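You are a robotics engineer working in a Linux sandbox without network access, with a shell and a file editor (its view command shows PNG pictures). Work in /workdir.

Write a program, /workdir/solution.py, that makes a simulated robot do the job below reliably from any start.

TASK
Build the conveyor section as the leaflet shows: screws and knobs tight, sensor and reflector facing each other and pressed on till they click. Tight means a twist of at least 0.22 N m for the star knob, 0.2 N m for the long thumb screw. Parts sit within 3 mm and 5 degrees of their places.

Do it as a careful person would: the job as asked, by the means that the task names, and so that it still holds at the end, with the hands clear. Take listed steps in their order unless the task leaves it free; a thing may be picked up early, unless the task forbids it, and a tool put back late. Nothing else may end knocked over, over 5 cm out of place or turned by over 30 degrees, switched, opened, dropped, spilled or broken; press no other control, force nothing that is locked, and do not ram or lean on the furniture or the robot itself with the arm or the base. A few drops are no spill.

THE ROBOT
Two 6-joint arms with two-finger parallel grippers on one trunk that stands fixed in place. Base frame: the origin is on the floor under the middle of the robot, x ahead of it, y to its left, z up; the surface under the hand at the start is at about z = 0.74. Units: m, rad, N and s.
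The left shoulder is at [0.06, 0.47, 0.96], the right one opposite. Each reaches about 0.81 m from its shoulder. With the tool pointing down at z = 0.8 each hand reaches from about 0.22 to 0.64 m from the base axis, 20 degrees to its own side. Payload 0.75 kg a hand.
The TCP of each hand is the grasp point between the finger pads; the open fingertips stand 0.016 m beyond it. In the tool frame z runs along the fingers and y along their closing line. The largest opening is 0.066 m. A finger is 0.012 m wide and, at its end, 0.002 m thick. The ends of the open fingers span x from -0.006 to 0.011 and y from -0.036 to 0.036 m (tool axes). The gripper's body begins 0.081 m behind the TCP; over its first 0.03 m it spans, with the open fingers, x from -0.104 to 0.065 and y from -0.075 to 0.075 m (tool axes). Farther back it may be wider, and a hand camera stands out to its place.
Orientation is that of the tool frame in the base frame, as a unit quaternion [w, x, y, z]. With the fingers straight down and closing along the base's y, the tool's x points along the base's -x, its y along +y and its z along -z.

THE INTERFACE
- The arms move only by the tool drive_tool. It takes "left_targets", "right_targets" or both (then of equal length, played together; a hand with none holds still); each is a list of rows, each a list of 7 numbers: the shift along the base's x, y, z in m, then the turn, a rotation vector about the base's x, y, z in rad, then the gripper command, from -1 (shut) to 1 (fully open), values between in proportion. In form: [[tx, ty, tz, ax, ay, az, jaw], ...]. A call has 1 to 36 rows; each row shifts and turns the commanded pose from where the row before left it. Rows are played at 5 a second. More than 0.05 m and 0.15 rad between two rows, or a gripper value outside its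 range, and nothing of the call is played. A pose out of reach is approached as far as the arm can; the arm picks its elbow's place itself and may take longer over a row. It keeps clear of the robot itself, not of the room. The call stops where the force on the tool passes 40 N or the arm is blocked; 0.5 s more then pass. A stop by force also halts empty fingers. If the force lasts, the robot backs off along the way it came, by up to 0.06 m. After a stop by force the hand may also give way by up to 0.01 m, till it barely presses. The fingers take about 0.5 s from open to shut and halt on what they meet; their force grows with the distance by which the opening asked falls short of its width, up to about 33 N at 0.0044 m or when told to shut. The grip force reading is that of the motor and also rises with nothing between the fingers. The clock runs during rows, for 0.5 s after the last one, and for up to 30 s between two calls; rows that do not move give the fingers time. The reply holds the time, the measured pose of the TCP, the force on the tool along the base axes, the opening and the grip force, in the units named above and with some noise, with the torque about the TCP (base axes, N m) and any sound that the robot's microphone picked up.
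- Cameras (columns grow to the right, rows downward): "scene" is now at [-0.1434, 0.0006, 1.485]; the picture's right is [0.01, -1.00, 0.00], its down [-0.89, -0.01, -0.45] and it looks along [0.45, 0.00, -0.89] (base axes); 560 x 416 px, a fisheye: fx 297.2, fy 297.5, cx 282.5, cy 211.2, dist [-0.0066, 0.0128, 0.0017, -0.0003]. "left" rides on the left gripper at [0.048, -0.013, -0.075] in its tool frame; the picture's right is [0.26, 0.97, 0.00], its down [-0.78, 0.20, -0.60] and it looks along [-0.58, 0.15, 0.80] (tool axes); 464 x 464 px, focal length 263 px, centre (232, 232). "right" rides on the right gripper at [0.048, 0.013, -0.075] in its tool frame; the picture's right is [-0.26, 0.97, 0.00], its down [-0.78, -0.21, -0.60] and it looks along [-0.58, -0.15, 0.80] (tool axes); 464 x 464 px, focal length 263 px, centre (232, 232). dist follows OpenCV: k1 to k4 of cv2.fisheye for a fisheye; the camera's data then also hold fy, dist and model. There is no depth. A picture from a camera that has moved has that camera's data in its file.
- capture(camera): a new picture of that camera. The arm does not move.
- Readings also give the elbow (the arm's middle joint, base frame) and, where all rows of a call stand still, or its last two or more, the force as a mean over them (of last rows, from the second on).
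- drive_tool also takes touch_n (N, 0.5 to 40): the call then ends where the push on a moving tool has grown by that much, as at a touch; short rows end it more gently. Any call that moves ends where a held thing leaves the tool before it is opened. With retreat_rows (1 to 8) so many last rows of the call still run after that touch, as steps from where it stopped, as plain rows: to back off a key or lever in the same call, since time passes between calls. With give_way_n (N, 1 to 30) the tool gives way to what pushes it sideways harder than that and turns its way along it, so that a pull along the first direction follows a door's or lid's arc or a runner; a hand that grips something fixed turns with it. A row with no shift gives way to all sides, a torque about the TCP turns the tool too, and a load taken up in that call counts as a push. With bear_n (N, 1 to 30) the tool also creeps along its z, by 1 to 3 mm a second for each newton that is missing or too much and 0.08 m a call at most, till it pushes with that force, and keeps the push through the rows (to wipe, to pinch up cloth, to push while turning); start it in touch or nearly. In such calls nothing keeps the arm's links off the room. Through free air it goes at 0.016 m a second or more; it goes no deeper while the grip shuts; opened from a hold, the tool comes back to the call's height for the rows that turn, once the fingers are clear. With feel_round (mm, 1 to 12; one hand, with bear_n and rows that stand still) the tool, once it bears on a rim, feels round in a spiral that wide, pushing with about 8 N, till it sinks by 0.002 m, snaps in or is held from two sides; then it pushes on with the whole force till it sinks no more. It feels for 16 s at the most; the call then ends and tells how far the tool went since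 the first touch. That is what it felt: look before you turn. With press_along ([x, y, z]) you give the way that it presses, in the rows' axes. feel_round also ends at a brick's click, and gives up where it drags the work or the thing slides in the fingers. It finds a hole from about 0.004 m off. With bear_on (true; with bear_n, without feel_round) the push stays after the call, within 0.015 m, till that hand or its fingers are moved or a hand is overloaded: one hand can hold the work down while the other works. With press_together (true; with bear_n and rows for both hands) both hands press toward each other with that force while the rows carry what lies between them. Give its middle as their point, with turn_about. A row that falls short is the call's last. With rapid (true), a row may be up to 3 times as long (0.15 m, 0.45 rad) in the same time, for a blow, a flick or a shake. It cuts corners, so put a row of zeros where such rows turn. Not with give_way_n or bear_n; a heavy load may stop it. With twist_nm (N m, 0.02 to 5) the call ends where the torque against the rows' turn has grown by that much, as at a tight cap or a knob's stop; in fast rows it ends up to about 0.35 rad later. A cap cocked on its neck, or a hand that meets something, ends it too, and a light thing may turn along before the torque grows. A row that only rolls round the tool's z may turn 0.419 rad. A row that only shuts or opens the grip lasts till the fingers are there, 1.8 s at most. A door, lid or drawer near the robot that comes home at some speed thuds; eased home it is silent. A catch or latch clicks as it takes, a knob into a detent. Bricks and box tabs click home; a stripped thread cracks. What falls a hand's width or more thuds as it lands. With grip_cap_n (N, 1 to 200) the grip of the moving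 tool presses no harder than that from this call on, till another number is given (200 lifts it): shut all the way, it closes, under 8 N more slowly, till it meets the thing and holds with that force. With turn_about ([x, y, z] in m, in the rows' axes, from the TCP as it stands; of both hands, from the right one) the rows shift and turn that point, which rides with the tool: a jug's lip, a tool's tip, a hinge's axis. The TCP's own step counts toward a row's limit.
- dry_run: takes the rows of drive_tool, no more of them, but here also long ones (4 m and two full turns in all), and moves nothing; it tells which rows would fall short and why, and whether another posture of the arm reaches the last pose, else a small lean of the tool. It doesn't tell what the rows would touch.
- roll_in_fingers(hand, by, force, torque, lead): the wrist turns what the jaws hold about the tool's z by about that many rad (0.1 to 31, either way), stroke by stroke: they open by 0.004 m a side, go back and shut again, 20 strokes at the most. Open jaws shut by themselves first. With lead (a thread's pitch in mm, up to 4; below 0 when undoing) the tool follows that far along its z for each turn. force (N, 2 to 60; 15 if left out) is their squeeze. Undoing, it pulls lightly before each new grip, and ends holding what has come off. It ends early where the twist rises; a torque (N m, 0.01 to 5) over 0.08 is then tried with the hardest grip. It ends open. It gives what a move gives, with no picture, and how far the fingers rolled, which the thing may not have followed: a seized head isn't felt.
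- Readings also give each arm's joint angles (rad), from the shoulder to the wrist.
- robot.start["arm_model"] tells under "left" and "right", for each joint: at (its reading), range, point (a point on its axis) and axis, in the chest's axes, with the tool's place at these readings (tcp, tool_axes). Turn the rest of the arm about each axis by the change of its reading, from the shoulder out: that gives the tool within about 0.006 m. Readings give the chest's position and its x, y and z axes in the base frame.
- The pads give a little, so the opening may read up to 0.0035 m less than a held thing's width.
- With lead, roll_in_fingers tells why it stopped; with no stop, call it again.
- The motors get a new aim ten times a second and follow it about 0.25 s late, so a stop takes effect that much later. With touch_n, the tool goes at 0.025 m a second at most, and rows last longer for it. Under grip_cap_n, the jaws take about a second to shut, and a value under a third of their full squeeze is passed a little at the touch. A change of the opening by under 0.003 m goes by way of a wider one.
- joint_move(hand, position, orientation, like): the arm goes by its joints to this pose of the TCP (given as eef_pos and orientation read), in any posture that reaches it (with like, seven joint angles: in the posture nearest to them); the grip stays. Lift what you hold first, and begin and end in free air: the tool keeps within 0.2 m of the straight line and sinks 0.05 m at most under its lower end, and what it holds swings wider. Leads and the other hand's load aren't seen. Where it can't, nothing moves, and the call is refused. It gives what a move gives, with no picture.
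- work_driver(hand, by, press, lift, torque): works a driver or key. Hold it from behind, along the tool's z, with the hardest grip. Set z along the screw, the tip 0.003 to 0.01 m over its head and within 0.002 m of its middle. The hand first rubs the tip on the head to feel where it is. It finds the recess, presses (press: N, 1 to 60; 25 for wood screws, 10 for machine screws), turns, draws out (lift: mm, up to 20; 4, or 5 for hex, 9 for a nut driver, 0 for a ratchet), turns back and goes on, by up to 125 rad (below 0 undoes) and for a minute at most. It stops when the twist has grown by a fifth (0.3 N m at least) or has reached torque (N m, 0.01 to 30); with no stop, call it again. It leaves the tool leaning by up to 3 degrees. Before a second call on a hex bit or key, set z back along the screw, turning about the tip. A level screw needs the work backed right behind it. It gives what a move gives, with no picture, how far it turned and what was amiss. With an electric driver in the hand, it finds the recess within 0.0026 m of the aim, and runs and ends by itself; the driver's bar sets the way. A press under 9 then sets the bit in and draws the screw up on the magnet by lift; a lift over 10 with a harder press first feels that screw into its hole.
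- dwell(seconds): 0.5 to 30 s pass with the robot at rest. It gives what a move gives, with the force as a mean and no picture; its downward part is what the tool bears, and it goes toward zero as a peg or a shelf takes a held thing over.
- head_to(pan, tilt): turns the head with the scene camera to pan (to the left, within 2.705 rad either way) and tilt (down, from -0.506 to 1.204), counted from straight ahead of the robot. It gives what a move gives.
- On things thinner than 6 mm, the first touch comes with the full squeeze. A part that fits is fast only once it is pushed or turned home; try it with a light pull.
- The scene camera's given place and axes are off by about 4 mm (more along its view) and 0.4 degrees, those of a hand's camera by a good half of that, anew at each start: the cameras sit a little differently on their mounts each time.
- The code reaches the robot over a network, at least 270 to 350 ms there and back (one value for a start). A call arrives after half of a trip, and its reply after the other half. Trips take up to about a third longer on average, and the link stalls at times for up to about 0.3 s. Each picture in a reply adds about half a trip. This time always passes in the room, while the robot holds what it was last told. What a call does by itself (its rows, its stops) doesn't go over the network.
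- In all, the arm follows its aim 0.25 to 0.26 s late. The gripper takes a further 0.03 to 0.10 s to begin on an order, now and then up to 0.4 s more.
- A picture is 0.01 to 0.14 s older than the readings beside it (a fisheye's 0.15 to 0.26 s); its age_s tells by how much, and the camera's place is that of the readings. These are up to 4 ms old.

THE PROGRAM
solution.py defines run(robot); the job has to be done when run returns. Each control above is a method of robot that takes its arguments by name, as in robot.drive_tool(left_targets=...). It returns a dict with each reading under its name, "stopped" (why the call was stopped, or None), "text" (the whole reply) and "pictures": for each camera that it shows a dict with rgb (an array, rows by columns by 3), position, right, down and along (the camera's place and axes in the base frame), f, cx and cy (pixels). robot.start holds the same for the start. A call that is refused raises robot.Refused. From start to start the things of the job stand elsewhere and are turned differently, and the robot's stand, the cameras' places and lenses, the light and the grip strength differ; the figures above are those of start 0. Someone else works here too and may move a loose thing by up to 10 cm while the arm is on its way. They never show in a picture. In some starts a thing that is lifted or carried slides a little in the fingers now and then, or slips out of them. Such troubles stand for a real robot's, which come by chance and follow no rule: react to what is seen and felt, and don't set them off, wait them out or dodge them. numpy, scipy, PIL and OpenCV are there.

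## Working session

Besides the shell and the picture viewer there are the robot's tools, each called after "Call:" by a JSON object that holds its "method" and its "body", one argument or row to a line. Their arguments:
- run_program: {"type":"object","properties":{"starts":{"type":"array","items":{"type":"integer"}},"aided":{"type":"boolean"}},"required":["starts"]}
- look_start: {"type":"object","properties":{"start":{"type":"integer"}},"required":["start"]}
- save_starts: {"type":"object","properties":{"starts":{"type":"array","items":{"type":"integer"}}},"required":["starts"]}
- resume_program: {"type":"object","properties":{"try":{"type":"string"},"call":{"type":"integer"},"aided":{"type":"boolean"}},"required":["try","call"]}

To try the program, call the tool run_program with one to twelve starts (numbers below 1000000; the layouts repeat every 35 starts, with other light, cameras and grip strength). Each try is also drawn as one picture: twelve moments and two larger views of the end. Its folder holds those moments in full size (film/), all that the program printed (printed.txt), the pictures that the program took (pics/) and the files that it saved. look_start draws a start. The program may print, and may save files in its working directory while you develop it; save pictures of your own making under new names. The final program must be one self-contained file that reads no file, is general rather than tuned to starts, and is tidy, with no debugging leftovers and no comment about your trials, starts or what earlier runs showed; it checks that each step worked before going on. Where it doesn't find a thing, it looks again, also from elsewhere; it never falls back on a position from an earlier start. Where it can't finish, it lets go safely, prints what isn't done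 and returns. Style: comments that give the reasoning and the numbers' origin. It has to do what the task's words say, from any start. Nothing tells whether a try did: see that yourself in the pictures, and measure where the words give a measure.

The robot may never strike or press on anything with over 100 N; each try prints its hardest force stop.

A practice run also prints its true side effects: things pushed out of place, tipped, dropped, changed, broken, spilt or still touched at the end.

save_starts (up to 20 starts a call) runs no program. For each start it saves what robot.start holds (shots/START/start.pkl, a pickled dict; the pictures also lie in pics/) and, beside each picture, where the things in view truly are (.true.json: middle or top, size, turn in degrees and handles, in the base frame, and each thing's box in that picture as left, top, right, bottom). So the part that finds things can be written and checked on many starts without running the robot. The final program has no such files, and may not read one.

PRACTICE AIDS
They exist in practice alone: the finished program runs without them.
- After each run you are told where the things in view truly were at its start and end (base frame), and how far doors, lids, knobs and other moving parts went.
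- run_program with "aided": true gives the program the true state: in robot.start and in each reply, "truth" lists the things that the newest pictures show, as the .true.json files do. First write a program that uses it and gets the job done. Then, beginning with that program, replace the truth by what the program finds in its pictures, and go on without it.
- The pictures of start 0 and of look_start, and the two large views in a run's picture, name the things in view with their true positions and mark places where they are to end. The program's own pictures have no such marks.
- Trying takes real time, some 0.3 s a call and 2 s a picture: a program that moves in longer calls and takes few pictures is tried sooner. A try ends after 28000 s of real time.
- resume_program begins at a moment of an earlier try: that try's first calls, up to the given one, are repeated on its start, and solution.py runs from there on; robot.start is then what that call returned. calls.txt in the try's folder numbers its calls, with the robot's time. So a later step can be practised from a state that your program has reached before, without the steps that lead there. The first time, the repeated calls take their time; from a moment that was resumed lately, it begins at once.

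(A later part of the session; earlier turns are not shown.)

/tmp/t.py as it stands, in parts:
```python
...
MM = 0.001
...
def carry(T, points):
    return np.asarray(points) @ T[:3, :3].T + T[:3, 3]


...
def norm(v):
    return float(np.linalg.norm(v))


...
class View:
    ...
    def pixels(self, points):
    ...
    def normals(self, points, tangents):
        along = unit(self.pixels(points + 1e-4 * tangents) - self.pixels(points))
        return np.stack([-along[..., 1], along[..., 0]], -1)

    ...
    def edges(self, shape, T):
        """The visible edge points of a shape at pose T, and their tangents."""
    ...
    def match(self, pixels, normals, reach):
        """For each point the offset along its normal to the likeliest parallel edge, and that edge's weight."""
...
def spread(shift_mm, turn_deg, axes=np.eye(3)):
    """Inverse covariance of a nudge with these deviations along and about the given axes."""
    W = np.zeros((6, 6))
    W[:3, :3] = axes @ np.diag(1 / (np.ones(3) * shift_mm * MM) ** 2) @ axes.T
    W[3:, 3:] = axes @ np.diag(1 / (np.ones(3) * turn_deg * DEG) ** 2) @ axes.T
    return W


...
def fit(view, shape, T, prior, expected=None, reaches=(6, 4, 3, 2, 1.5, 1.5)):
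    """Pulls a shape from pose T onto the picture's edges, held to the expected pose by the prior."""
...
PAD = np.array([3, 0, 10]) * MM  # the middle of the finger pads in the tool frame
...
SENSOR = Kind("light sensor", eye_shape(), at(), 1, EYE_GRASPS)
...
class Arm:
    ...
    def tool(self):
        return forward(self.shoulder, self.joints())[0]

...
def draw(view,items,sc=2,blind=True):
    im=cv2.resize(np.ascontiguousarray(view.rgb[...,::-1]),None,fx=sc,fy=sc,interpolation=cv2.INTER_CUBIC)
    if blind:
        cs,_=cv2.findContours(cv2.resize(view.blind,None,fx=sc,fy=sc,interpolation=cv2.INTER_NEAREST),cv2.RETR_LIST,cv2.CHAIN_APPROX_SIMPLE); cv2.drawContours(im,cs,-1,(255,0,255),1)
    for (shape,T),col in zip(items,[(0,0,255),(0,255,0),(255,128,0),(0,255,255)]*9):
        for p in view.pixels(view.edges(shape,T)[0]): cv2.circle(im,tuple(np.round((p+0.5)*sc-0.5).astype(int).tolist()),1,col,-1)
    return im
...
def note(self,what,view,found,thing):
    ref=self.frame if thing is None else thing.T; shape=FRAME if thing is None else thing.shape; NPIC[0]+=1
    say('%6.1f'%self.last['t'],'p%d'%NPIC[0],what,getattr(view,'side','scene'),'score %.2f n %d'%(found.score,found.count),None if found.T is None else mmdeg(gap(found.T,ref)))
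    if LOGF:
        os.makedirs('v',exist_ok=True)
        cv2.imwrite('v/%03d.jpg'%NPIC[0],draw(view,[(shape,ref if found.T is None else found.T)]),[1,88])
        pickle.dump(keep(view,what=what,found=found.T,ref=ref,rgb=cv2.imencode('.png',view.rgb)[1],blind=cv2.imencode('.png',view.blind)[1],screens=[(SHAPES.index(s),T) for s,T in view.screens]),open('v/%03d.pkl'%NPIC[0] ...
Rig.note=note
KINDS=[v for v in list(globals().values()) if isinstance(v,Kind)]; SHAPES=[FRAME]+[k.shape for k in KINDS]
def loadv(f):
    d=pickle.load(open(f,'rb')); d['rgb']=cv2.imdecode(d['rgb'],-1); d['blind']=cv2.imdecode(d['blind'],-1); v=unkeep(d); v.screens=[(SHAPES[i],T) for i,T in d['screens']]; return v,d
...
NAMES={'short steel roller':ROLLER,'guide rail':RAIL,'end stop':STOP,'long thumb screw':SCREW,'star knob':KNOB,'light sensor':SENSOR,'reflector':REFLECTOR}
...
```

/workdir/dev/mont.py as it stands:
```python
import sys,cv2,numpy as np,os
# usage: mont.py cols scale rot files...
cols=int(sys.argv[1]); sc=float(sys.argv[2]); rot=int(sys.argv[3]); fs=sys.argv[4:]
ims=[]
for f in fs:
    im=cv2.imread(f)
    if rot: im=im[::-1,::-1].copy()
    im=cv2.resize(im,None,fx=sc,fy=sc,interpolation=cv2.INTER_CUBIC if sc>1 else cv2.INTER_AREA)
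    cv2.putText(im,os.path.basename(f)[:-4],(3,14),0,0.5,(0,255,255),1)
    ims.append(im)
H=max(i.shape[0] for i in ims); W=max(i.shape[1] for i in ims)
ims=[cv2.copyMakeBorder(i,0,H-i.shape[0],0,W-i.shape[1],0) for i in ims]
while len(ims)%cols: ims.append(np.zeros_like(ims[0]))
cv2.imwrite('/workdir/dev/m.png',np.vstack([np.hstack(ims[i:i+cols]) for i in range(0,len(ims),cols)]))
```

```bash
cd /workdir; D=runs/031_start78/v; grep -n "stock\|merit.*roller" runs/031_start78/log.txt | head -30; python3 dev/mont.py 4 0.45 0 $D/088.jpg $D/089.jpg $D/090.jpg $D/091.jpg; grep -B6 -A6 "TROUBLE.*slipp" runs/026_start10/log.txt runs/028_start0/log.txt | cut -c1-170
```

```text
12:  83.7 p10 stock left score 0.00 n 0 None
17:  92.0 p11 stock left score 0.00 n 0 None
23: 106.9 p12 stock right score 0.00 n 0 None
25:   merit 0.07 roller [ 0.69 -0.19] score 0.22
28: 113.7 p13 stock right score 0.00 n 0 None
30:   merit 1.12 roller [ 0.76 -0.13] score 0.43
33: 124.8 p14 stock left score 0.00 n 0 None
34:   merit 1.91 roller [0.75 0.4 ] score 0.45
35:   merit 0.05 roller [0.74 0.35] score 0.27
38: 130.9 p15 stock left score 0.00 n 0 None
39:   merit 1.78 roller [0.56 0.44] score 0.51
40:   merit 1.49 roller [0.51 0.45] score 0.44
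43: 136.8 p16 stock left score 0.00 n 0 None
44:   merit 1.99 roller [0.51 0.45] score 0.47
45:   merit 1.57 roller [0.46 0.46] score 0.46
46:   merit 0.12 roller [0.54 0.47] score 0.27
49: 142.7 p17 stock left score 0.00 n 0 None
50:   merit 2.38 roller [0.41 0.47] score 0.55
51:   merit 2.05 roller [0.36 0.48] score 0.47
52:   merit 0.00 roller [0.44 0.49] score 0.35
55: 153.2 p18 stock right score 0.00 n 0 None
59: 159.0 p19 stock right score 0.00 n 0 None
64: 168.3 p20 stock left score 0.00 n 0 None
67: 177.6 p21 stock right score 0.00 n 0 None
71: 182.4 p22 stock right score 0.00 n 0 None
240: 659.2 p90 stock left score 0.00 n 0 None
241:   merit 1.64 roller [0.81 0.39] score 0.41
242:   merit 0.00 roller [0.84 0.4 ] score 0.18
runs/026_start10/log.txt- 954.3 p142 seated roller right score 0.63 n 103 [-0.4 -0.4  1.2  0.   0.2  0.1]
runs/026_start10/log.txt-== checkpoint 506 fitting the roller 2 t=954
runs/026_start10/log.txt- 963.8 p143 roller left score 0.47 n 144 [-3.6 -0.6 -0.   0.  -0.  -0.3]
runs/026_start10/log.txt-plan roller left 0.72 -6 40
runs/026_start10/log.txt- 968.8 p144 roller left score 0.68 n 99 [ 0.1  0.4  0.2 -0.1  0.   0.1]
runs/026_start10/log.txt-  grip 27.2 of 28.0 [ 0.5 -0.5 -0.7 -0.2 -0.  -0.3]
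runs/026_start10/log.txt:TROUBLE fitting the roller 2 the roller slipped out of the fingers
runs/026_start10/log.txt- 986.9 p145 stock left score 0.00 n 0 None
runs/026_start10/log.txt-   merit 1.78 roller [0.59 0.28] score 0.46
runs/026_start10/log.txt-   merit 1.19 roller [0.76 0.25] score 0.41
runs/026_start10/log.txt-== checkpoint 523 fitting the roller 2 t=987
runs/026_start10/log.txt- 990.4 p146 roller left score 0.41 n 144 [-2.5  0.2  0.1 -0.  -0.  -0.8]
runs/026_start10/log.txt-plan roller left 0.72 -6 40
--
runs/028_start0/log.txt- 415.4 p49 thumb screw right score 0.74 n 155 [ 1.8 -1.7 -0.2  1.6 -0.1  0.6]
runs/028_start0/log.txt-plan thumb screw right 3.96 -52 37
runs/028_start0/log.txt- 420.9 p50 thumb screw right score 0.71 n 149 [-0.2  0.6  0.1 -0.2 -0.  -0.6]
runs/028_start0/log.txt-  grip 24.5 of 25.0 [ 0.4 -0.2  0.8 -0.1 -0.2  0. ]
runs/028_start0/log.txt-   slid? 0.82 0.83 110 [-0.3 -1.  -0.   0.1 -0.3 -1. ]
runs/028_start0/log.txt- 430.6 p51 held thumb screw right score 0.82 n 110 [-1.  -0.2 -0.1 -0.1 -0.4  0.8]
runs/028_start0/log.txt:TROUBLE fitting the far thumb screw the thumb screw slipped out of the fingers
runs/028_start0/log.txt- 444.8 p52 stock right score 0.00 n 0 None
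runs/028_start0/log.txt-   merit 2.58 thumb screw [ 0.31 -0.34] score 0.69
runs/028_start0/log.txt-   merit 0.00 thumb screw [ 0.31 -0.36] score 0.32
runs/028_start0/log.txt-== checkpoint 209 fitting the far thumb screw t=445
runs/028_start0/log.txt- 449.6 p53 thumb screw right score 0.76 n 152 [ 0.4  0.8 -0.  -0.5  0.  -0.1]
runs/028_start0/log.txt-plan thumb screw right 3.56 -52 37
--
runs/028_start0/log.txt- 843.0 p88 guide rail right score 0.74 n 273 [ 2.  -2.3 -1.  -0.1 -0.1 -0. ]
runs/028_start0/log.txt-plan guide rail right 0.04 0 34
runs/028_start0/log.txt- 847.7 p89 guide rail right score 0.90 n 183 [-0.3  0.1 -0.9 -0.2  0.2 -0. ]
runs/028_start0/log.txt-  grip 21.9 of 22.0 [-0.8 -0.3 -1.5  0.1  0.1 -0. ]
runs/028_start0/log.txt-   slid? 0.83 0.87 156 [ 0.8  0.3 -1.5  0.3 -0.1  0.1]
runs/028_start0/log.txt- 858.0 p90 held guide rail right score 0.83 n 158 [-0.1  0.1  0.4  0.1 -0.4 -0.1]
runs/028_start0/log.txt:TROUBLE fitting the near rail the guide rail slipped out of the fingers
runs/028_start0/log.txt- 871.7 p91 stock right score 0.00 n 0 None
runs/028_start0/log.txt-   merit 0.00 guide rail [ 0.54 -0.4 ] score 0.86
runs/028_start0/log.txt-== checkpoint 465 looking for the guide rail t=872
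runs/028_start0/log.txt-guess guide rail [ 0.56 -0.4 ] 0.65
runs/028_start0/log.txt- 884.1 p92 stock right score 0.00 n 0 None
runs/028_start0/log.txt-   merit 2.25 guide rail [ 0.54 -0.4 ] score 0.89
```

View /workdir/dev/m.png

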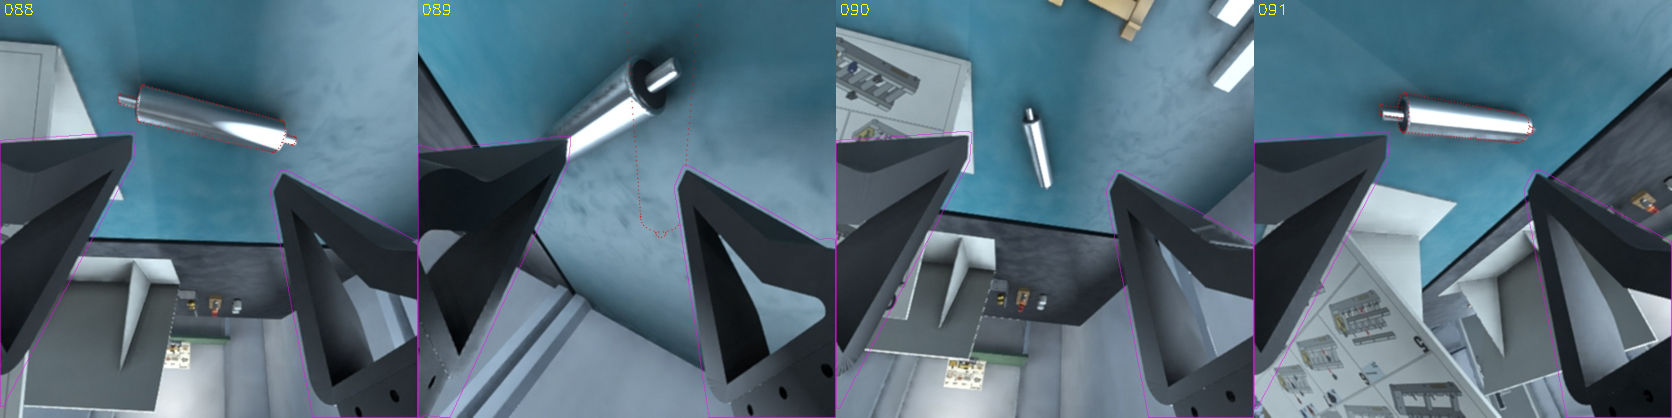

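```bash
cd /workdir; cat > /tmp/l.py <<'E'
import glob,re
for f in sorted(glob.glob('runs/02[89]_start*/log.txt')+glob.glob('runs/03*_start*/log.txt')):
    L=open(f).read().split('== checkpoint')
    for blk in L:
        h=blk.split('\n')[0]
        if 'fitting' in h and ('screw' in h or 'sensor' in h or 'reflector' in h or 'stop' in h) and 'peck' in blk:
            pecks=re.findall(r'peck (\d+) \[(.*?)\] \[(.*?)\]',blk)
            lean=re.findall(r'lean (\d+)',blk)
            fr=re.findall(r'frame \w+ score ([\d.]+) n (\d+)',blk.split('peck')[0])
            last=[float(x) for x in pecks[-1][2].split()]
            seated=re.findall(r'seated .*? score ([\d.]+) n \d+ (\[.*?\])',blk)
            print(f[5:-8],h.split('fitting the ')[1].split(' t=')[0][:9],'lean',lean[0],lean[-1],'frame n',fr[-1][1],'pecks',len(pecks),last[:3],'z0',pecks[0][2].split()[2],seated[-1:] and seated[-1][1],'TROUBLE' if 'TROUBLE' in blk else '')
E
python3 /tmp/l.py | sort -k2,3 -s
```

```text
028_start0 end stop lean 1 1 frame n 17 pecks 1 [0.1, 0.2, -0.9] z0 -0.9 [ 1.3  0.  -0.2 -0.4  0.1 -0.4] 
028_start1 end stop lean 0 0 frame n 17 pecks 2 [0.2, 0.3, -1.3] z0 -1.3 [ 2.2 -1.4  0.   0.3 -0.  -0.9] TROUBLE
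028_start1 end stop lean 0 0 frame n 15 pecks 3 [0.1, 0.3, -1.6] z0 -1.5 [ 1.2 -1.   0.2  0.1 -0.   0.1] 
028_start13 end stop lean 12 12 frame n 41 pecks 5 [0.6, 0.4, 0.4] z0 0.6 [ 1.5 -0.5 -0.1 -0.4 -0.  -0.2] 
028_start15 end stop lean 6 6 frame n 34 pecks 3 [0.6, -0.2, -0.2] z0 -0. [-1.1 -1.7  0.2  0.1 -0.  -0.3] 
028_start2 end stop lean 24 24 frame n 68 pecks 2 [-0.2, 0.2, -1.4] z0 -1.2 [-1.1 -0.7  0.  -0.5  0.1  0. ] 
028_start6 end stop lean 18 18 frame n 36 pecks 4 [-0.4, 0.4, -0.8] z0 -0.6 [ 0.3  0.1  0.   0.   0.  -0.1] 
028_start9 end stop lean 6 6 frame n 71 pecks 1 [-0.1, -0.0, 0.1] z0 0.1 [ 1.4  0.5 -0.4 -0.4  0.   0.1] 
031_start70 end stop lean 1 1 frame n 25 pecks 4 [0.0, 0.6, -0.5] z0 -0.6 [ 2.4 -0.7 -0.1 -0.4  0.   0.1] TROUBLE
031_start70 end stop lean 0 0 frame n 25 pecks 4 [-0.6, -0.2, -1.0] z0 -0.6 [-0.2  0.2 -0.2 -0.1  0.   0. ] 
031_start74 end stop lean 6 6 frame n 41 pecks 1 [0.2, -0.1, -0.8] z0 -0.8 [-0.7 -2.   0.4 -0.2 -0.   0.2] 
031_start80 end stop lean 1 1 frame n 15 pecks 1 [0.3, 0.3, -0.8] z0 -0.8 [ 1.2  0.4 -0.4 -0.3  0.   0.3] 
031_start90 end stop lean 1 1 frame n 17 pecks 3 [0.2, 0.1, -0.2] z0 -0.3 [-0.3 -1.9  0.2 -0.4 -0.1 -0.4] 
031_start99 end stop lean 0 0 frame n 15 pecks 3 [0.2, 0.2, 3.0] z0 2.8 [ 2.1 -2.5  0.2 -0.8  0.  -0.1] TROUBLE
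031_start99 end stop lean 0 0 frame n 16 pecks 1 [0.2, 0.1, -0.4] z0 -0.4 [ 1.6 -1.9  0.1 -0.7 -0.   0.3] TROUBLE
031_start99 end stop lean 0 0 frame n 15 pecks 1 [0.4, 0.3, -0.3] z0 -0.3 [ 2.1 -0.6  0.2 -0.7 -0.  -0.1] 
028_start0 far thumb lean 53 52 frame n 367 pecks 1 [-1.4, -0.3, 1.7] z0 1.7 [-0.2  1.3 -0.9 -0.4 -0.6 -0. ] 
028_start1 far thumb lean 71 71 frame n 318 pecks 1 [-0.2, -0.4, 3.0] z0 3. [-0.7  1.4 -0.7  0.5 -0.  -0. ] 
028_start13 far thumb lean 52 52 frame n 399 pecks 1 [-0.3, 0.2, 2.4] z0 2.4 [-0.9  1.  -0.9 -0.8 -0.   0. ] 
028_start2 far thumb lean 58 58 frame n 425 pecks 1 [-1.0, -0.9, 0.9] z0 0.9 [ 0.1  1.4 -0.9  0.1  0.  -0. ] 
028_start9 far thumb lean 58 58 frame n 415 pecks 1 [-0.8, -0.4, -0.1] z0 -0.1 [-0.8  0.5 -0.4 -0.  -0.2  0. ] 
031_start70 far thumb lean 58 58 frame n 360 pecks 2 [-1.4, 0.7, -1.1] z0 7.1 [ 0.3  1.1 -1.1 -0.2 -0.4 -0. ] 
031_start74 far thumb lean 47 47 frame n 179 pecks 1 [-1.8, -1.7, -0.7] z0 -0.7 [-0.6 -1.  -1.  -2.5  0.5  0. ] 
031_start80 far thumb lean 52 59 frame n 0 pecks 12 [-0.3, 0.1, 1.9] z0 7. [-1.4  0.1  0.   0.9 -1.4  0. ] TROUBLE
031_start80 far thumb lean 72 71 frame n 243 pecks 30 [0.1, 0.6, 7.5] z0 7.8 [] TROUBLE
031_start80 far thumb lean 72 72 frame n 218 pecks 30 [-0.9, -2.0, 7.3] z0 7.7 [] TROUBLE
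031_start80 far thumb lean 73 73 frame n 214 pecks 30 [-1.1, 1.1, 7.6] z0 7.6 [] TROUBLE
031_start90 far thumb lean 64 65 frame n 335 pecks 1 [0.3, -0.1, 1.8] z0 1.8 [ 0.1  1.9 -1.2 -0.9 -0.5  0. ] 
031_start99 far thumb lean 46 46 frame n 167 pecks 16 [-1.4, 0.6, 2.0] z0 7. [ 0.4  1.7 -1.2  0.3 -0.8  0. ] 
030_start38 light sen lean 0 0 frame n 144 pecks 1 [1.3, 0.2, 7.7] z0 7.7 [ 0.8 -0.1  0.1 -0.5 -0.7 -1.1] 
030_start42 light sen lean 18 18 frame n 88 pecks 10 [0.3, -0.5, 8.2] z0 11.6 [ 1.2 -0.3 -0.2 -0.6 -1.9  1.2] 
030_start47 light sen lean 36 36 frame n 138 pecks 1 [-0.3, -0.8, 7.4] z0 7.4 [-0.6 -0.4  0.4  1.   0.7 -0.1] 
031_start70 light sen lean 0 0 frame n 114 pecks 1 [0.4, -1.2, 5.1] z0 5.1 [ 1.1 -0.2  0.3  1.  -0.4 -0. ] 
031_start90 light sen lean 0 0 frame n 103 pecks 2 [0.5, 1.2, 6.2] z0 10.3 [ 0.7  0.9  0.2  0.7 -1.1  1.9] 
031_start99 light sen lean 0 0 frame n 77 pecks 2 [-1.4, -0.4, 5.4] z0 11.2 [-0.2 -0.2 -0.4 -0.1  0.2 -1.1] 
028_start0 near thum lean 65 65 frame n 342 pecks 1 [-0.0, -0.2, 2.2] z0 2.2 [-0.7 -1.  -0.1 -0.4  0.6  0. ] 
028_start1 near thum lean 64 64 frame n 348 pecks 2 [-0.2, -0.6, 4.3] z0 7.2 [-1.   0.9 -0.4  0.9  0.3  0. ] 
028_start13 near thum lean 46 46 frame n 427 pecks 1 [-0.3, -0.2, 2.6] z0 2.6 [-0.5  1.1 -1.  -0.6  0.2  0. ] 
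028_start2 near thum lean 100 100 frame n 0 pecks 30 [-1.6, 0.5, 50.0] z0 48.8 [] TROUBLE
028_start9 near thum lean 52 52 frame n 356 pecks 1 [-0.1, -0.2, 2.3] z0 2.3 [-1.2  0.2 -0.7 -0.5  0.1 -0. ] 
031_start70 near thum lean 64 64 frame n 232 pecks 1 [-0.6, 0.5, -0.9] z0 -0.9 [ 0.7  0.4 -0.3  0.   0.   0. ] 
031_start74 near thum lean 46 46 frame n 92 pecks 1 [0.2, -1.1, 1.7] z0 1.7 [ 0.6  1.8 -0.3 -0.1 -0.8  0. ] 
031_start90 near thum lean 58 66 frame n 237 pecks 11 [1.8, 0.4, 1.4] z0 7.4 [2.  0.1 0.2 2.8 0.7 0. ] 
031_start99 near thum lean 76 80 frame n 80 pecks 13 [-1.0, 0.5, 2.2] z0 8.1 [-1.1  1.2 -1.3  0.6  0.  -0. ] 
030_start38 reflector lean 21 21 frame n 104 pecks 1 [0.3, 0.3, 8.9] z0 8.9 [ 0.6 -0.8  0.5 -1.  -0.6 -2.1] 
030_start42 reflector lean 12 12 frame n 137 pecks 1 [0.4, -1.0, 9.0] z0 9. [-0.  -0.3  0.2 -0.1 -0.6 -0.9] 
030_start47 reflector lean 12 12 frame n 118 pecks 1 [-0.6, -0.2, 5.9] z0 5.9 [-0.3 -0.9  0.3 -0.1 -0.5 -0.2] 
031_start70 reflector lean 24 36 frame n 47 pecks 17 [2.0, -0.2, 9.2] z0 13.8 [] TROUBLE
031_start70 reflector lean 36 36 frame n 32 pecks 30 [-2.6, 4.7, 13.5] z0 13.9 [] TROUBLE
031_start70 reflector lean 36 36 frame n 32 pecks 30 [0.9, -1.1, 14.1] z0 14.2 [] TROUBLE
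031_start70 reflector lean 24 24 frame n 56 pecks 1 [-0.7, -0.5, 3.7] z0 3.7 [-0.6 -0.9 -0.  -0.4  0.4 -0.7] 
031_start74 reflector lean 57 57 frame n 15 pecks 25 [-3.7, 1.5, 8.8] z0 14.2 [] TROUBLE
031_start74 reflector lean 60 60 frame n 19 pecks 2 [-2.1, 1.4, 5.9] z0 9.6 [] TROUBLE
031_start90 reflector lean 0 0 frame n 58 pecks 1 [-0.2, 0.4, 6.5] z0 6.5 [-0.9  1.1  0.2  1.2  0.7  2. ] 
031_start99 reflector lean 27 27 frame n 24 pecks 1 [-0.4, -0.1, 5.1] z0 5.1 [ 1.2  0.6 -0.5  0.6 -1.3 -1. ] 
```

```bash
cd /workdir; for s in 70 99 90 74; do echo "--- $s"; awk '/== checkpoint/{p=($0~/fitting.*knob/)} p' runs/031_start$s/log.txt | grep -v "frame \(left\|right\)\|stock" | cut -c1-130 | grep -v "^ *[0-9.]* p[0-9]* star knob" | head -75; done | head -190
```

```text
--- 70
== checkpoint 623 fitting the far star knob t=1188
shift star knob [0.32 0.11 0.82] -75 right 0.68 1
  grip 34.2 of 35.0 [-0.6  0.6  0.6  0.2 -0.  -0.1]
   slid? 0.55 0.61 124 [ 2.2  0.3 -1.5 -0.   0.   0.2]
1218.6 p162 held star knob right score 0.55 n 130 [-1.  -1.  -0.3  0.2 -0.1 -0. ]
   slid? 0.63 0.70 126 [ 2.1  0.2 -1.2  0.1 -0.2  0.2]
1224.1 p163 held star knob right score 0.63 n 129 [-0.5 -1.4 -0.2  0.2 -0.1 -0. ]
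  set down [ 0.5  0.6  1.5  0.3 -0.1 -0.1]
plan star knob left 0.23 0 47
  grip 32.3 of 35.0 [-0.5  0.3  0.2 -0.3 -0.1  0.1]
   slid? 0.14 0.17 147 [-1.4  0.5 -2.   0.  18.6 -0.1]
1253.9 p166 held star knob left score 0.14 n 129 [-0.2  0.4 -0.  -0.   0.   0.2]
   slid? 0.16 0.18 111 [11.7  0.5 -8.6  0.  18.3 -0.3]
1260.6 p167 held star knob left score 0.16 n 130 [ 0.3 -1.3 -0.1  0.  -0.1 16.4]
  align [ 0.3 -0.8 -7.6 -0.2 -0.  -0. ] lean 0
   slid? 0.14 0.13 144 [-11.7  -0.4 -12.1   0.  -15.6  -0. ]
1264.0 p169 held star knob left score 0.14 n 130 [ -0.3  -0.    0.    0.1  -0.  -15.7]
  align [ -0.9   0.6  -5.4  -0.1  -0.1 -16.5] lean 0
   slid? 0.15 0.33 118 [ 3.2 -0.5  0.5  0.  -6.6  0.5]
1268.2 p171 held star knob left score 0.33 n 118 [  1.   -3.1  -0.5   6.4   1.8 -16.5]
  align [-0.6  4.3 -5.1 -6.1 -2.6 32.2] lean 6
   slid? 0.50 0.61 116 [ 3.4  0.6 -2.  -0.   6.5 -0.1]
1272.9 p173 held star knob left score 0.50 n 119 [-0.5 -0.1 -0.  -0.1 -0.1 -7.4]
  align [ 0.5 -0.4 -6.2  0.4  0.2  7.3] lean 6
TROUBLE fitting the far star knob the star knob has slid off the wrist's axis
   tug 7.8 [ 1.3 -0.2 -2.7]
   slid? 0.33 0.47 116 [ 3.5  0.6 -1.6 -0.   7.1 -0.1]
1290.0 p175 held star knob left score 0.47 n 116 [-2.   2.9  1.6  5.1  4.9  0.2]
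  set down [ -1.    1.8   0.4   0.6  -0.2 145.3]
== checkpoint 687 fitting the far star knob t=1299
plan star knob left 0.26 0 47
  grip 32.7 of 35.0 [ 0.3 -1.1 -0.9  0.1  0.  -0. ]
   slid? 0.25 0.31 121 [ 2.  -0.1  0.6 -0.  -0.5 -0.1]
1312.3 p178 held star knob left score 0.25 n 120 [ -1.3   1.4  -0.1   0.   -0.1 -32.1]
   slid? 0.21 0.24 116 [  0.2   0.    2.8   0.  -11.6   0.3]
1319.0 p179 held star knob left score 0.21 n 116 [ 0.9 -1.1 -0.1  0.1 -0.1 24.2]
  align [ 0.2 -4.1 -6.3 -0.2 -0.2 -0.2] lean 0
   slid? 0.27 0.33 118 [ 3.   0.1 -2.1  0.  -4.4 -0.2]
1322.2 p181 held star knob left score 0.27 n 121 [  0.7  -1.8  -0.2   0.1  -0.  -24.2]
  align [-0.9  2.6 -7.1  0.2  0.2  0.1] lean 0
   slid? 0.24 0.57 116 [ 3.8  0.1 -0.2 -0.   0.  -0.2]
1325.5 p183 held star knob left score 0.57 n 116 [ 1.6 -3.5  0.2 -0.1  0.   8.5]
  align [-2.5  1.3 -5.6  0.3  0.3 -8.3] lean 0
   slid? 0.51 0.51 116 [ 0.1  0.  -0.1 -0.   0.1 -0.1]
1329.2 p185 held star knob left score 0.51 n 116 [-0.  -0.1  0.  -0.   0.   0.1]
  align [-0.9  1.4 -9.3  0.1  0.2 -0.3] lean 0
   peck 0 [0. 0.] [-0.2 -0.4  0.   0.2  0.1 -0.2]
   knob None [-0.2  0.3 -0.3] [1.14 0.14] 
   tug 7.7 [-0.3  1.  -2.8]
   peck 1 [0.25 0.75] [-0.2 -0.  -0.2 -0.1 -0.2 -0. ]
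   knob None [-0.   0.3 -0.2] [1.14 0.14] 
   tug 6.2 [-1.  -0.4 -3.4]
   peck 2 [0.75 0.75] [ 2.3  1.9  0.6 -0.  -0.3  0.3]
   peck 3 [0.75 0.75] [-0.2 -0.5  0.1 -0.1 -0.2 -0.2]
   peck 4 [0.75 0.75] [-0.7  1.  -0.8 -0.2 -0.1 -0.1]
   knob None [-1.3  0.6 -2. ] [1.14 0.14] 
   tug 0.3 [  4.1  -3.1 -13.6]
== checkpoint 807 fitting the near star knob t=1529
shift star knob [0.32 0.1  0.82] -75 right 0.77 1
  grip 32.5 of 35.0 [ 0.7 -0.9 -1.2 -0.3 -0.1  0.4]
   slid? 0.58 0.61 124 [ 3.4  0.2  0.3 -0.3  0.6  0.5]
1555.1 p195 held star knob right score 0.58 n 126 [-2.6 -1.4 -1.2  0.1  0.5 23.4]
   slid? 0.22 0.39 122 [ 3.3 -0.  -0.  -0.1 -1.2 -0.4]
1563.0 p196 held star knob right score 0.39 n 122 [-1.9 -2.5 -1.   1.  -0.7 -7.8]
  set down [ 0.6  0.3  2.2  1.5 -1.3 -7.9]
plan star knob left 0.00 0 47
  grip 33.0 of 35.0 [ 0.4 -0.5 -1.1  0.1  0.1 -0. ]
   slid? 0.17 0.21 127 [ 0.4 -0.7 -0.   0.  -1.8  0.2]
1594.4 p199 held star knob left score 0.17 n 129 [-1.   0.4 -0.1 -0.   0.1 23.7]
   slid? 0.19 0.51 116 [ 5.   0.2 -0.5  0.   0.2  0.9]
1601.1 p200 held star knob left score 0.51 n 116 [ 0.6 -4.9  0.5 -0.3  0.  23.4]
  align [ -0.8   5.2  -9.1   0.3  -0.  -47.2] lean 0
   slid? 0.54 0.60 115 [-0.  -0.1 -1.4 -0.1 -0.7  0.3]
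1606.4 p202 held star knob left score 0.54 n 115 [ 0.1  0.2  0.2  0.1 -0.  -0.5]
  align [-1.8 -0.9 -9.2  0.1  0.1  0.6] lean 0
--- 99
== checkpoint 675 fitting the far star knob t=1240
shift star knob [0.33 0.01 0.82] 94 right 0.00 1
  grip 32.4 of 35.0 [-0.6 -1.6 -0.  -0.   0.1 -0. ]
   slid? 0.54 0.57 125 [ 2.2 -0.1 -0.7 -0.   1.  -0.1]
1265.7 p174 held star knob right score 0.54 n 125 [ -1.3  -0.9   0.1  -0.2   0.  -23.7]
   slid? 0.56 0.61 122 [ 1.5 -0.  -1.2  0.  -1.   0. ]
1270.8 p175 held star knob right score 0.56 n 125 [-0.6 -1.4  0.1 -0.  -0.  -0. ]
  set down [ 0.  -0.  -0.7 -0.1 -0.3  0.1]
plan star knob left 0.73 0 47
  grip 34.5 of 35.0 [-0.5  0.8 -1.2 -0.1 -0.1 -0.1]
   slid? 0.56 0.62 130 [ 3.  -0.3 -1.2 -0.1  0.1 -0.2]
1301.6 p178 held star knob left score 0.56 n 132 [-1.3  1.9  0.1 -0.1 -0.  24.2]
   slid? 0.61 0.65 129 [ 3.  -0.4 -1.  -0.   0.5 -0.2]
1308.6 p179 held star knob left score 0.61 n 132 [ 1.2 -2.   0.1  0.1  0.   0.2]
  align [-0.6 -0.2 -7.   0.   0.  -0.3] lean 0
   slid? 0.61 0.63 130 [ 2.9 -0.4 -0.8 -0.   0.4 -0.1]
1311.8 p181 held star knob left score 0.61 n 132 [ 1.2 -2.   0.1  0.1  0.   0.1]
  align [-0.9 -0.1 -5.4  0.1  0.2 -0.1] lean 0
   peck 0 [0. 0.] [ 1.   0.5 -1.7 -0.2 -0.3  0.1]
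   peck 1 [0. 0.] [ 0.8  0.3 -1.7 -0.1 -0.2  0.1]
   knob None [ 1.5  1.  -3.1] [-1.33 -0.27] 
   tug 1.0 [  4.3  -4.1 -17.3]
== checkpoint 782 fitting the near star knob t=1448
shift star knob [0.33 0.01 0.82] 94 right 0.00 1
  grip 32.6 of 35.0 [-0.4 -0.2 -0.7 -0.1 -0.2  0.4]
   slid? 0.62 0.62 117 [ 2.2  0.3 -0.5 -0.   0.6  0.2]
1477.2 p187 held star knob right score 0.62 n 116 [-1.7  0.   0.   0.  -0.  -0.4]
   slid? 0.57 0.56 118 [ 1.3  0.2  0.3 -0.  -0.6  0.1]
1484.0 p188 held star knob right score 0.57 n 116 [-0.9 -1.4 -0.2  0.   0.  -0.1]
  set down [-0.  -0.7  0.2 -0.  -0.1 -0.1]
plan star knob left 0.00 0 47
  grip 33.2 of 35.0 [-0.8  0.9 -0.9  0.2  0.2  0. ]
   slid? 0.19 0.23 125 [ 5.1  0.  -8.1 -0.   1.8 -0.1]
1516.6 p191 held star knob left score 0.19 n 137 [ 0.6 -1.   0.2 -0.1 -0.1 23.6]
   slid? 0.16 0.20 135 [ 7.8 -0.4  6.2  0.   9.2 -0.1]
1523.3 p192 held star knob left score 0.16 n 143 [  0.2   0.4   0.    0.   -0.  -24.3]
  align [  1.   -0.8 -10.8   0.1  -0.  -23.7] lean 0
   slid? 0.16 0.22 116 [ 8.8 -0.1 -0.4 -0.   2.8 -0.1]
1527.7 p194 held star knob left score 0.16 n 134 [ 0.1 -0.8 -0.1 -0.   0.  -8.2]
  align [ 0.7 -0.2 -6.8 -0.1 -0.2 24.3] lean 0
   slid? 0.16 0.20 132 [ 7.2 -0.1  6.4 -0.   8.2 -0. ]
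1532.1 p196 held star knob left score 0.16 n 143 [ 0.2  0.3  0.  -0.   0.1  7.7]
  align [-1.   0.2 -5.2  0.3  0.1  8.2] lean 0
TROUBLE fitting the near star knob the star knob has slid off the wrist's axis
   tug 8.8 [-0.4 -0.3 -4. ]
   slid? 0.19 0.54 121 [ 4.7 -0.3  0.3 -0.  -1.4 -0.3]
1548.0 p198 held star knob left score 0.54 n 121 [ -2.9   3.7  -0.2  -1.   -1.  -23.2]
  set down [ -0.4   2.1  -0.9  -1.9   1.3 143.6]
== checkpoint 845 fitting the near star knob t=1557
plan star knob left 0.00 0 47
  grip 33.5 of 35.0 [-0.3  0.3 -0.9 -0.  -0.   0. ]
   slid? 0.22 0.60 118 [ 5.3 -0.4 -1.5 -0.   0.2  0. ]
1571.0 p201 held star knob left score 0.60 n 118 [ -3.3   4.1   1.6   0.1   0.3 -23.4]
   slid? 0.60 0.62 119 [ 0.1 -0.1  0.5  0.   0.5 -0.1]
1577.9 p202 held star knob left score 0.60 n 118 [ 0.1 -0.1 -0.1 -0.1 -0.   0.2]
  align [ -2.1  -0.1 -10.4   0.3   0.4  -0.3] lean 0
   slid? 0.59 0.61 119 [ 0.4 -0.1  0.4  0.   1.  -0.1]
1580.1 p204 held star knob left score 0.59 n 118 [ 0.1 -0.1 -0.1 -0.1 -0.   0. ]
  align [-0.5  0.8 -7.9  0.4  0.2 -0.2] lean 0
   peck 0 [0. 0.] [-0.3 -1.7  0.8 -0.5 -0.1  0.1]
   peck 1 [0. 0.] [ 1.4 -0.6  0.5 -0.7 -0.3 -0.3]
   peck 2 [0. 0.] [ 0.9 -0.6  0.9 -0.5 -0.4  0. ]
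   knob None [ 2.4 -0.3 -0.6] [-0.47 -0.48] 
   tug 0.1 [  1.4  -3.4 -19.7]
--- 90
== checkpoint 661 fitting the far star knob t=1299
plan star knob right 2.60 0 47
  grip 34.0 of 35.0 [ 1.   0.   2.9  0.2 -0.4 -0.2]
   slid? 0.64 0.69 120 [ 0.7  0.2 -1.2  0.   0.   0. ]
1316.8 p183 held star knob right score 0.64 n 121 [-0.3  0.   0.4 -0.3 -0.3 23.9]
   slid? 0.61 0.64 120 [ 0.5  0.1 -0.5  0.   0.1  0.2]
1323.6 p184 held star knob right score 0.61 n 121 [ 0.3  0.   0.1 -0.   0.1 -0.3]
  align [ -1.5  -2.2 -12.2  -0.2   0.3   0.2] lean 0
   slid? 0.63 0.65 120 [ 0.5  0.1 -0.7  0.  -0.1  0. ]
1327.0 p186 held star knob right score 0.63 n 121 [ 0.3  0.1  0.2 -0.   0.1 -0.1]
  align [-0.1  1.  -8.1  0.1 -0.1  0.4] lean 0
   peck 0 [0. 0.] [-0.1  1.3 -1.2  0.2 -0.1  0.1]
   peck 1 [0. 0.] [ 0.3  1.  -1.1  0.3 -0.1 -0. ]
   knob None [-0.1  1.3 -2.4] [0.25 0.01] 
   tug 0.5 [ -2.2  -2.9 -18.6]
== checkpoint 737 fitting the near star knob t=1457
shift star knob [ 0.34 -0.38  0.74] 0 right 0.11 1
  grip 34.4 of 35.0 [ 0.2 -0.5  0.1 -0.2 -0.1 -0. ]
   slid? 0.60 0.63 128 [-0.8  0.3 -0.8  0.  -0.6  0.2]
1481.5 p192 held star knob right score 0.60 n 128 [  0.3   0.9   0.4   0.2  -0.1 -24.4]
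   slid? 0.62 0.63 128 [-0.9  0.2 -0.  -0.  -0.2  0.1]
1485.1 p193 held star knob right score 0.62 n 129 [ 0.7  0.5  0.1  0.  -0.  -0.3]
  set down [ 0.9 -0.1  0.1 -0.  -0.1 -0.2]
plan star knob right 0.34 0 47
  grip 32.4 of 35.0 [-0.5 -0.6 -0.  -0.2  0.  -0.2]
   slid? 0.24 0.32 121 [-0.4 -0.1  1.3  0.  -8.8  0.3]
1510.4 p196 held star knob right score 0.24 n 119 [ 0.2  2.4 -0.3  0.1  0.1 32. ]
   slid? 0.24 0.70 118 [ 4.2  0.  -0.1  0.  -0.2  0.1]
1522.0 p197 held star knob right score 0.70 n 118 [ 3.6  2.1  0.1 -0.1  0.1 -8.5]
  align [ -2.6  -2.2  -8.8  -0.   -0.4 -23.7] lean 0
   slid? 0.60 0.61 118 [ 0.1  0.1 -0.3  0.  -0.   0. ]
1526.5 p199 held star knob right score 0.60 n 118 [ 0.  -0.   0.1  0.   0.  -0.1]
  align [ 0.5  0.7 -7.4  0.  -0.1  0.1] lean 0
   peck 0 [0. 0.] [-0.   0.8 -0.3 -0.  -0.   0.1]
   knob None [ 0.4 -0.  -1.7] [1.02 0.06] 
   tug 0.1 [  2.8   4.4 -20.2]
--- 74
== checkpoint 546 fitting the far star knob t=1040
shift star knob [0.26 0.05 0.74] 0 right 0.24 1
  grip 33.5 of 35.0 [-0.   0.1 -0.8  0.   0.   0. ]
   slid? 0.50 0.57 125 [ 0.7  0.3 -0.2 -0.1  0.5  1.1]
1068.6 p145 held star knob right score 0.50 n 125 [-0.5 -0.  -0.   0.1  0.  -1.3]
   slid? 0.54 0.57 126 [ 0.8  0.5 -0.6 -0.   0.5  0.7]
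1074.7 p146 held star knob right score 0.54 n 127 [ 0.2 -0.5  0.1 -0.   0.1 -1.2]
  set down [ 0.2  0.9 -0.   0.3 -0.2 -1.1]
plan star knob left 0.26 0 47
  grip 33.0 of 35.0 [-0.1  0.3 -0.6  0.1  0.  -0.1]
   slid? 0.56 0.59 118 [ 1.1  0.  -0.6  0.1  0.1 -0.5]
```

```bash
cd /workdir; ls shots | head -50 | tr '\n' ' '; ls shots/0 shots/0/pics; cat > /tmp/a.py <<'E'
import json,glob,collections
D=collections.defaultdict(list)
for s in range(35):
    fs=glob.glob('shots/%d/**/*scene*.true.json'%s,recursive=True)
    tr=json.load(open(fs[0])); tr=tr if isinstance(tr,list) else tr.get('things',tr)
    for t in tr:
        if t['name'] in NAMES:
            c=np.array(t.get('centre',t.get('middle')))
            D[t['name']].append(min(norm(c[:2]-(0.06,m*0.47)) for m in (-1,1)))
for k,v in D.items(): v=np.sort(v); print(k,len(v),np.percentile(v,[0,25,50,75,90]),v[-8:])
E
cat src/p*.py dev/dbg.py /tmp/a.py > /tmp/t.py; python3 /tmp/t.py; grep -B5 "TROUBLE.*no longer where" runs/02[5-9]*/log.txt runs/03*/log.txt | grep "merit [1-9]\|TROUBLE" | cut -c1-150
```

```text
0 1 10 11 12 13 14 15 16 17 18 19 2 20 21 22 23 24 25 26 27 28 29 3 30 31 32 33 34 4 5 6 7 8 9 shots/0:
pics
start.pkl

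shots/0/pics:
000_left.json
000_left.png
000_left.true.json
000_right.json
000_right.png
000_right.true.json
000_scene.json
000_scene.png
000_scene.true.json
short steel roller 210 [0.22 0.36 0.44 0.51 0.6 ] [0.66 0.66 0.67 0.67 0.67 0.69 0.69 0.69]
guide rail 70 [0.31 0.42 0.46 0.51 0.54] [0.54 0.54 0.54 0.54 0.55 0.55 0.57 0.6 ]
end stop 35 [0.27 0.41 0.52 0.57 0.61] [0.59 0.59 0.59 0.6  0.61 0.61 0.66 0.68]
star knob 70 [0.22 0.38 0.44 0.54 0.62] [0.62 0.62 0.62 0.66 0.69 0.69 0.7  0.73]
long thumb screw 70 [0.27 0.34 0.47 0.53 0.61] [0.61 0.62 0.62 0.63 0.63 0.63 0.65 0.66]
light sensor 35 [0.24 0.34 0.42 0.47 0.53] [0.47 0.49 0.5  0.53 0.54 0.6  0.62 0.69]
reflector 35 [0.25 0.36 0.47 0.55 0.58] [0.56 0.56 0.57 0.58 0.59 0.6  0.62 0.68]
runs/025_start10/log.txt:TROUBLE fitting the roller 1 the frame is no longer where it was
runs/025_start10/log.txt:TROUBLE fitting the roller 2 the frame is no longer where it was
runs/025_start10/log.txt-TROUBLE then the roller cannot be brought there as it now sits in the fingers
runs/025_start10/log.txt:TROUBLE fitting the roller 2 the roller is no longer where it was
runs/025_start10/log.txt:TROUBLE fitting the roller 2 the frame is no longer where it was
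runs/025_start10/log.txt:TROUBLE fitting the roller 2 the frame is no longer where it was
runs/025_start5/log.txt:TROUBLE fitting the roller 1 the frame is no longer where it was
runs/025_start5/log.txt:TROUBLE fitting the roller 1 the frame is no longer where it was
runs/025_start5/log.txt:TROUBLE fitting the roller 1 the frame is no longer where it was
runs/025_start5/log.txt:TROUBLE fitting the roller 1 the frame is no longer where it was
runs/026_start10/log.txt-   merit 1.57 roller [ 0.41 -0.14] score 0.55
runs/026_start10/log.txt:TROUBLE fitting the roller 5 the roller is no longer where it was
runs/026_start9/log.txt:TROUBLE bringing the frame near the guide rail is no longer where it was
runs/028_start0/log.txt:TROUBLE tightening the far star knob the star knob is no longer where it was
runs/028_start1/log.txt:TROUBLE tightening the far thumb screw the thumb screw is no longer where it was
runs/028_start1/log.txt:TROUBLE fitting the far thumb screw the thumb screw is no longer where it was
runs/028_start1/log.txt:TROUBLE fitting the far thumb screw the thumb screw is no longer where it was
runs/028_start1/log.txt:TROUBLE fitting the far thumb screw the thumb screw is no longer where it was
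runs/028_start1/log.txt:TROUBLE fitting the far thumb screw the thumb screw is no longer where it was
runs/028_start13/log.txt:TROUBLE tightening the near thumb screw the thumb screw is no longer where it was
runs/028_start15/log.txt-TROUBLE then a move was refused (it found no way there; nothing moved)
runs/028_start15/log.txt:TROUBLE fitting the far thumb screw the thumb screw is no longer where it was
runs/028_start6/log.txt-   merit 2.54 guide rail [0.41 0.21] score 0.91
runs/028_start6/log.txt:TROUBLE bringing the frame near the guide rail is no longer where it was
runs/028_start9/log.txt:TROUBLE tightening the near thumb screw the thumb screw is no longer where it was
runs/028_start9/log.txt-TROUBLE fitting the near thumb screw neither hand can bring the thumb screw to its place
runs/028_start9/log.txt:TROUBLE fitting the near thumb screw the thumb screw is no longer where it was
runs/028_start9/log.txt:TROUBLE fitting the near thumb screw the thumb screw is no longer where it was
runs/030_start38/log.txt-   merit 2.31 guide rail [0.38 0.11] score 0.87
runs/030_start38/log.txt:TROUBLE bringing the frame near the guide rail is no longer where it was
runs/031_start106/log.txt-   merit 1.79 thumb screw [ 0.49 -0.25] score 0.44
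runs/031_start106/log.txt:TROUBLE the thumb screw is no longer where it was
runs/031_start108/log.txt:TROUBLE the roller is no longer where it was
runs/031_start111/log.txt-   merit 2.02 roller [0.75 0.47] score 0.67
runs/031_start111/log.txt:TROUBLE the roller is no longer where it was
runs/031_start70/log.txt:TROUBLE fitting the near rail the guide rail is no longer where it was
runs/031_start74/log.txt:TROUBLE bringing the frame near the roller is no longer where it was
runs/031_start78/log.txt-   merit 1.64 roller [0.81 0.39] score 0.41
runs/031_start78/log.txt:TROUBLE fitting the roller 6 the roller is no longer where it was
runs/031_start80/log.txt:TROUBLE bringing the frame near the roller is no longer where it was
runs/031_start80/log.txt:TROUBLE fitting the far thumb screw the thumb screw is no longer where it was
runs/031_start99/log.txt:TROUBLE bringing the frame near the guide rail is no longer where it was
```

```bash
cd /workdir; cp -r src old/src_ctx9a; cat dev/ed.py; cat > /tmp/a.py <<'E'
import glob,re
def support(view,shape,T):
    p,t=view.edges(shape,T)
    if len(p)<12: return 0
    px=view.pixels(p); o,w=view.match(px,view.normals(p,t),1.5); met=w*np.exp(-.5*(o/.8)**2)
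    n=view.normals(p,t)
    d=px[:,None]-px[None]
    across=np.abs((d*n[:,None]).sum(2)); along=np.abs(d[...,0]*n[:,None,1]-d[...,1]*n[:,None,0])
    spacing=shape.spacing*MM*263/norm(T[:3,3]-view.T[:3,3])
    mult=((across<2)*(1-along/spacing).clip(0)).sum(1)
    return (met/mult).sum(), len(np.unique(np.round(px[met>.4]/8),axis=0))
K={k.name:k for k in KINDS}
for f in sorted(glob.glob('runs/03[0-9]_start*/log.txt')):
    if '110' in f: continue
    L=open(f).read().split('\n')
    for i,l in enumerate(L):
        m=re.match(r'\s+slid\? ([\d.]+) ([\d.]+) (\d+) (.*)',l)
        if m and float(m[2])>float(m[1])+0.12 and 'knob' not in L[i+1]:
            n=int(L[i+1].split()[1][1:]); v,d=loadv(f[:-7]+'v/%03d.pkl'%n); k=K[d['what'][5:]]
            axes,pads,expected=v.tool[:3,:3],carry(v.tool,PAD),d['ref']
            lever=np.eye(6); lever[:3,3:]=-np.cross(np.eye(3),expected[:3,3]-pads).T
            a=fit(v,k.shape,expected,lever.T@spread((1,.5,.4),(.3,.5,1),axes)@lever,reaches=(10,7,5,3,2,1.5,1.5))
            s0,s1=support(v,k.shape,a.T),support(v,k.shape,d['found'])
            print(f[5:-8],n,k.name,m[1],m[2],m[4],'support %.2f %.2f'%(s1[0]/s0[0],s1[1]/max(s0[1],1)))
E
cat src/p*.py dev/dbg.py /tmp/a.py > /tmp/t.py; python3 /tmp/t.py
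```

```text
def sub(f,a,b,n=1):
    f='/workdir/src/'+f; s=open(f).read(); assert s.count(a)>=1,(f,a); open(f,'w').write(s.replace(a,b) if n==0 else s.replace(a,b,n))
def between(f,a,b,new):
    f='/workdir/src/'+f; s=open(f).read(); i=s.index(a); j=s.index(b,i+1) if b else len(s); open(f,'w').write(s[:i]+new+s[j:])
030_start38 80 reflector 0.44 0.60 [-1.3 -0.1  2.5 -0.   3.6 -0.8] support 1.53 1.40
030_start42 22 guide rail 0.46 0.78 [-1.9 -0.3  4.9  0.   1.2  0.1] support 1.83 1.98
030_start42 34 guide rail 0.58 0.82 [-1.2 -0.2  1.2 -0.1  1.1  0.1] support 1.11 1.14
030_start42 77 light sensor 0.37 0.63 [-2.7 -0.2  4.6  0.  -0.7 -0.2] support 1.80 1.56
030_start42 95 reflector 0.55 0.70 [ -7.4  -0.1  -2.9  -0.  -12.8   0.8] support 1.00 1.00
030_start47 48 guide rail 0.27 0.83 [-0.3 -0.   5.9 -0.   0.4  0.2] support 2.53 2.24
031_start106 66 reflector 0.49 0.64 [-2.7  0.1  4.  -0.   1.7  0.6] support 1.29 1.32
031_start106 72 light sensor 0.54 0.69 [-1.8 -0.   3.3  0.1  0.7 -0.3] support 1.31 1.19
031_start107 37 roller 0.54 0.73 [-6.2  0.3  0.9  0.   1.5 -0.7] support 1.12 1.16
031_start107 40 roller 0.39 0.62 [ 6.7 -0.2 -1.   0.   1.1  1.4] support 1.14 1.07
031_start107 44 roller 0.25 0.72 [-0.9 -0.1 -0.8 -0.  -5.8 -0. ] support 2.10 1.90
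031_start107 52 roller 0.47 0.73 [-2.5  0.1 -1.   0.   1.  -0.5] support 1.26 1.38
031_start107 80 thumb screw 0.50 0.63 [-0.4 -1.2  3.7 -0.  -2.2 -0.7] support 1.35 1.28
031_start107 92 light sensor 0.59 0.81 [-2.1 -0.5  2.  -0.   1.6 -0.4] support 1.39 1.50
031_start108 56 light sensor 0.47 0.61 [0.  0.6 1.6 0.1 2.8 0.1] support 1.28 1.43
031_start111 47 thumb screw 0.51 0.69 [-0.3 -1.2  5.3  0.1 -4.4 -1.2] support 1.35 1.17
031_start111 80 roller 0.35 0.85 [ 5.5 -0.3 -3.9  0.  -2.7 -0.5] support 1.81 1.74
031_start111 98 guide rail 0.75 0.88 [-2.3 -0.   1.6 -0.5  0.4  0.1] support 1.18 1.08
031_start70 71 roller 0.45 0.87 [ 1.2  0.2  0.6 -0.   0.9 -0.6] support 1.17 1.26
031_start70 215 reflector 0.47 0.85 [ -8.6   0.   -2.7  -0.1 -11.6   0.1] support 1.71 1.43
031_start70 225 reflector 0.65 0.88 [ -8.9  -0.1  -2.8  -0.1 -12.1  -0.1] support 1.27 1.32
031_start70 241 reflector 0.65 0.87 [ -9.1  -0.1  -3.1  -0.1 -12.3   0.3] support 1.27 1.48
031_start70 257 reflector 0.33 0.86 [-1.9 -0.3  0.9 -0.  -0.2  0.6] support 2.84 3.30
031_start74 101 thumb screw 0.50 0.65 [-0.4  1.1 -2.3 -0.2  0.6  2.1] support 1.19 1.15
031_start74 174 reflector 0.48 0.72 [ 1.6  0.6 -3.7 -0.   8.7 -0.2] support 1.06 1.11
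031_start74 190 reflector 0.48 0.71 [ 2.   0.8 -2.9 -0.   9.1  0.2] support 1.08 1.05
031_start74 192 reflector 0.46 0.59 [ 0.1 -0.6  8.2  0.   2.9 -0.3] support 1.31 1.16
031_start80 28 light sensor 0.58 0.82 [ 0.4 -0.6  3.2  0.   1.7 -0.1] support 1.38 1.20
031_start80 40 end stop 0.42 0.75 [ 1.8 -0.4 -0.5  0.9  0.1  0.1] support 1.30 1.13
031_start80 139 end stop 0.58 0.71 [ 0.9 -0.3 -0.8  0.9 -0.2  0.1] support 1.13 1.06
031_start80 150 thumb screw 0.37 0.88 [ 4.2 -1.3 -8.5  0.   6.3 -1.3] support 1.69 1.78
031_start80 192 thumb screw 0.59 0.78 [-0.3 -0.   3.2 -0.  -4.1  0.1] support 1.21 1.07
031_start80 212 thumb screw 0.60 0.75 [ 1.4  1.7  1.5 -0.1 -3.6  1.7] support 1.20 1.25
031_start80 228 thumb screw 0.57 0.78 [ 0.7  0.6  0.6 -0.  -2.8  0.7] support 1.15 1.15
031_start90 38 roller 0.37 0.82 [-1.2 -0.   0.2  0.   3.1 -0.4] support 1.60 1.62
031_start90 40 roller 0.28 0.83 [-0.1  0.   0.2  0.   3.7 -0.4] support 1.75 1.93
031_start90 106 roller 0.27 0.82 [-1.2  0.  -2.1 -0.   0.4  0. ] support 1.98 1.65
031_start90 115 roller 0.23 0.79 [ 1.8 -0.1  2.3  0.  -0.   0.1] support 1.87 1.93
031_start90 136 thumb screw 0.52 0.67 [-0.3 -0.7 -2.2  0.   1.1 -0.2] support 1.15 1.17
031_start90 147 thumb screw 0.40 0.68 [ 4.7  1.4 -8.3 -0.2  8.2  1.4] support 1.44 1.39
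031_start99 134 thumb screw 0.42 0.64 [ 2.3  0.4 -3.5 -0.   4.   0.7] support 1.46 1.28
031_start99 210 reflector 0.49 0.68 [ 1.4 -0.4  1.5 -0.   2.8 -0.4] support 1.48 1.76
```

```bash
cd /workdir; cat > /tmp/a.py <<'E'
ims=[]
for r,n in (('031_start70',213),('031_start70',215),('031_start106',66),('031_start106',72),('031_start107',92),('031_start80',28),('030_start42',95),('031_start99',220),('030_start47',98),('031_start99',210)):
    v,d=loadv('runs/%s/v/%03d.pkl'%(r,n))
    im=draw(v,[(SENSOR.shape,d['found']),(SENSOR.shape,d['ref'])],3)
    c=(v.pixels(carry(d['found'],SENSOR.shape.middle))*3).astype(int)
    ims.append(im[c[1]-190:c[1]+190,c[0]-170:c[0]+170])
cv2.imwrite('dev/m.png',np.vstack([np.hstack(ims[:5]),np.hstack(ims[5:])]))
E
cat src/p*.py dev/dbg.py /tmp/a.py > /tmp/t.py; python3 /tmp/t.py
```

```text
(no output)
```

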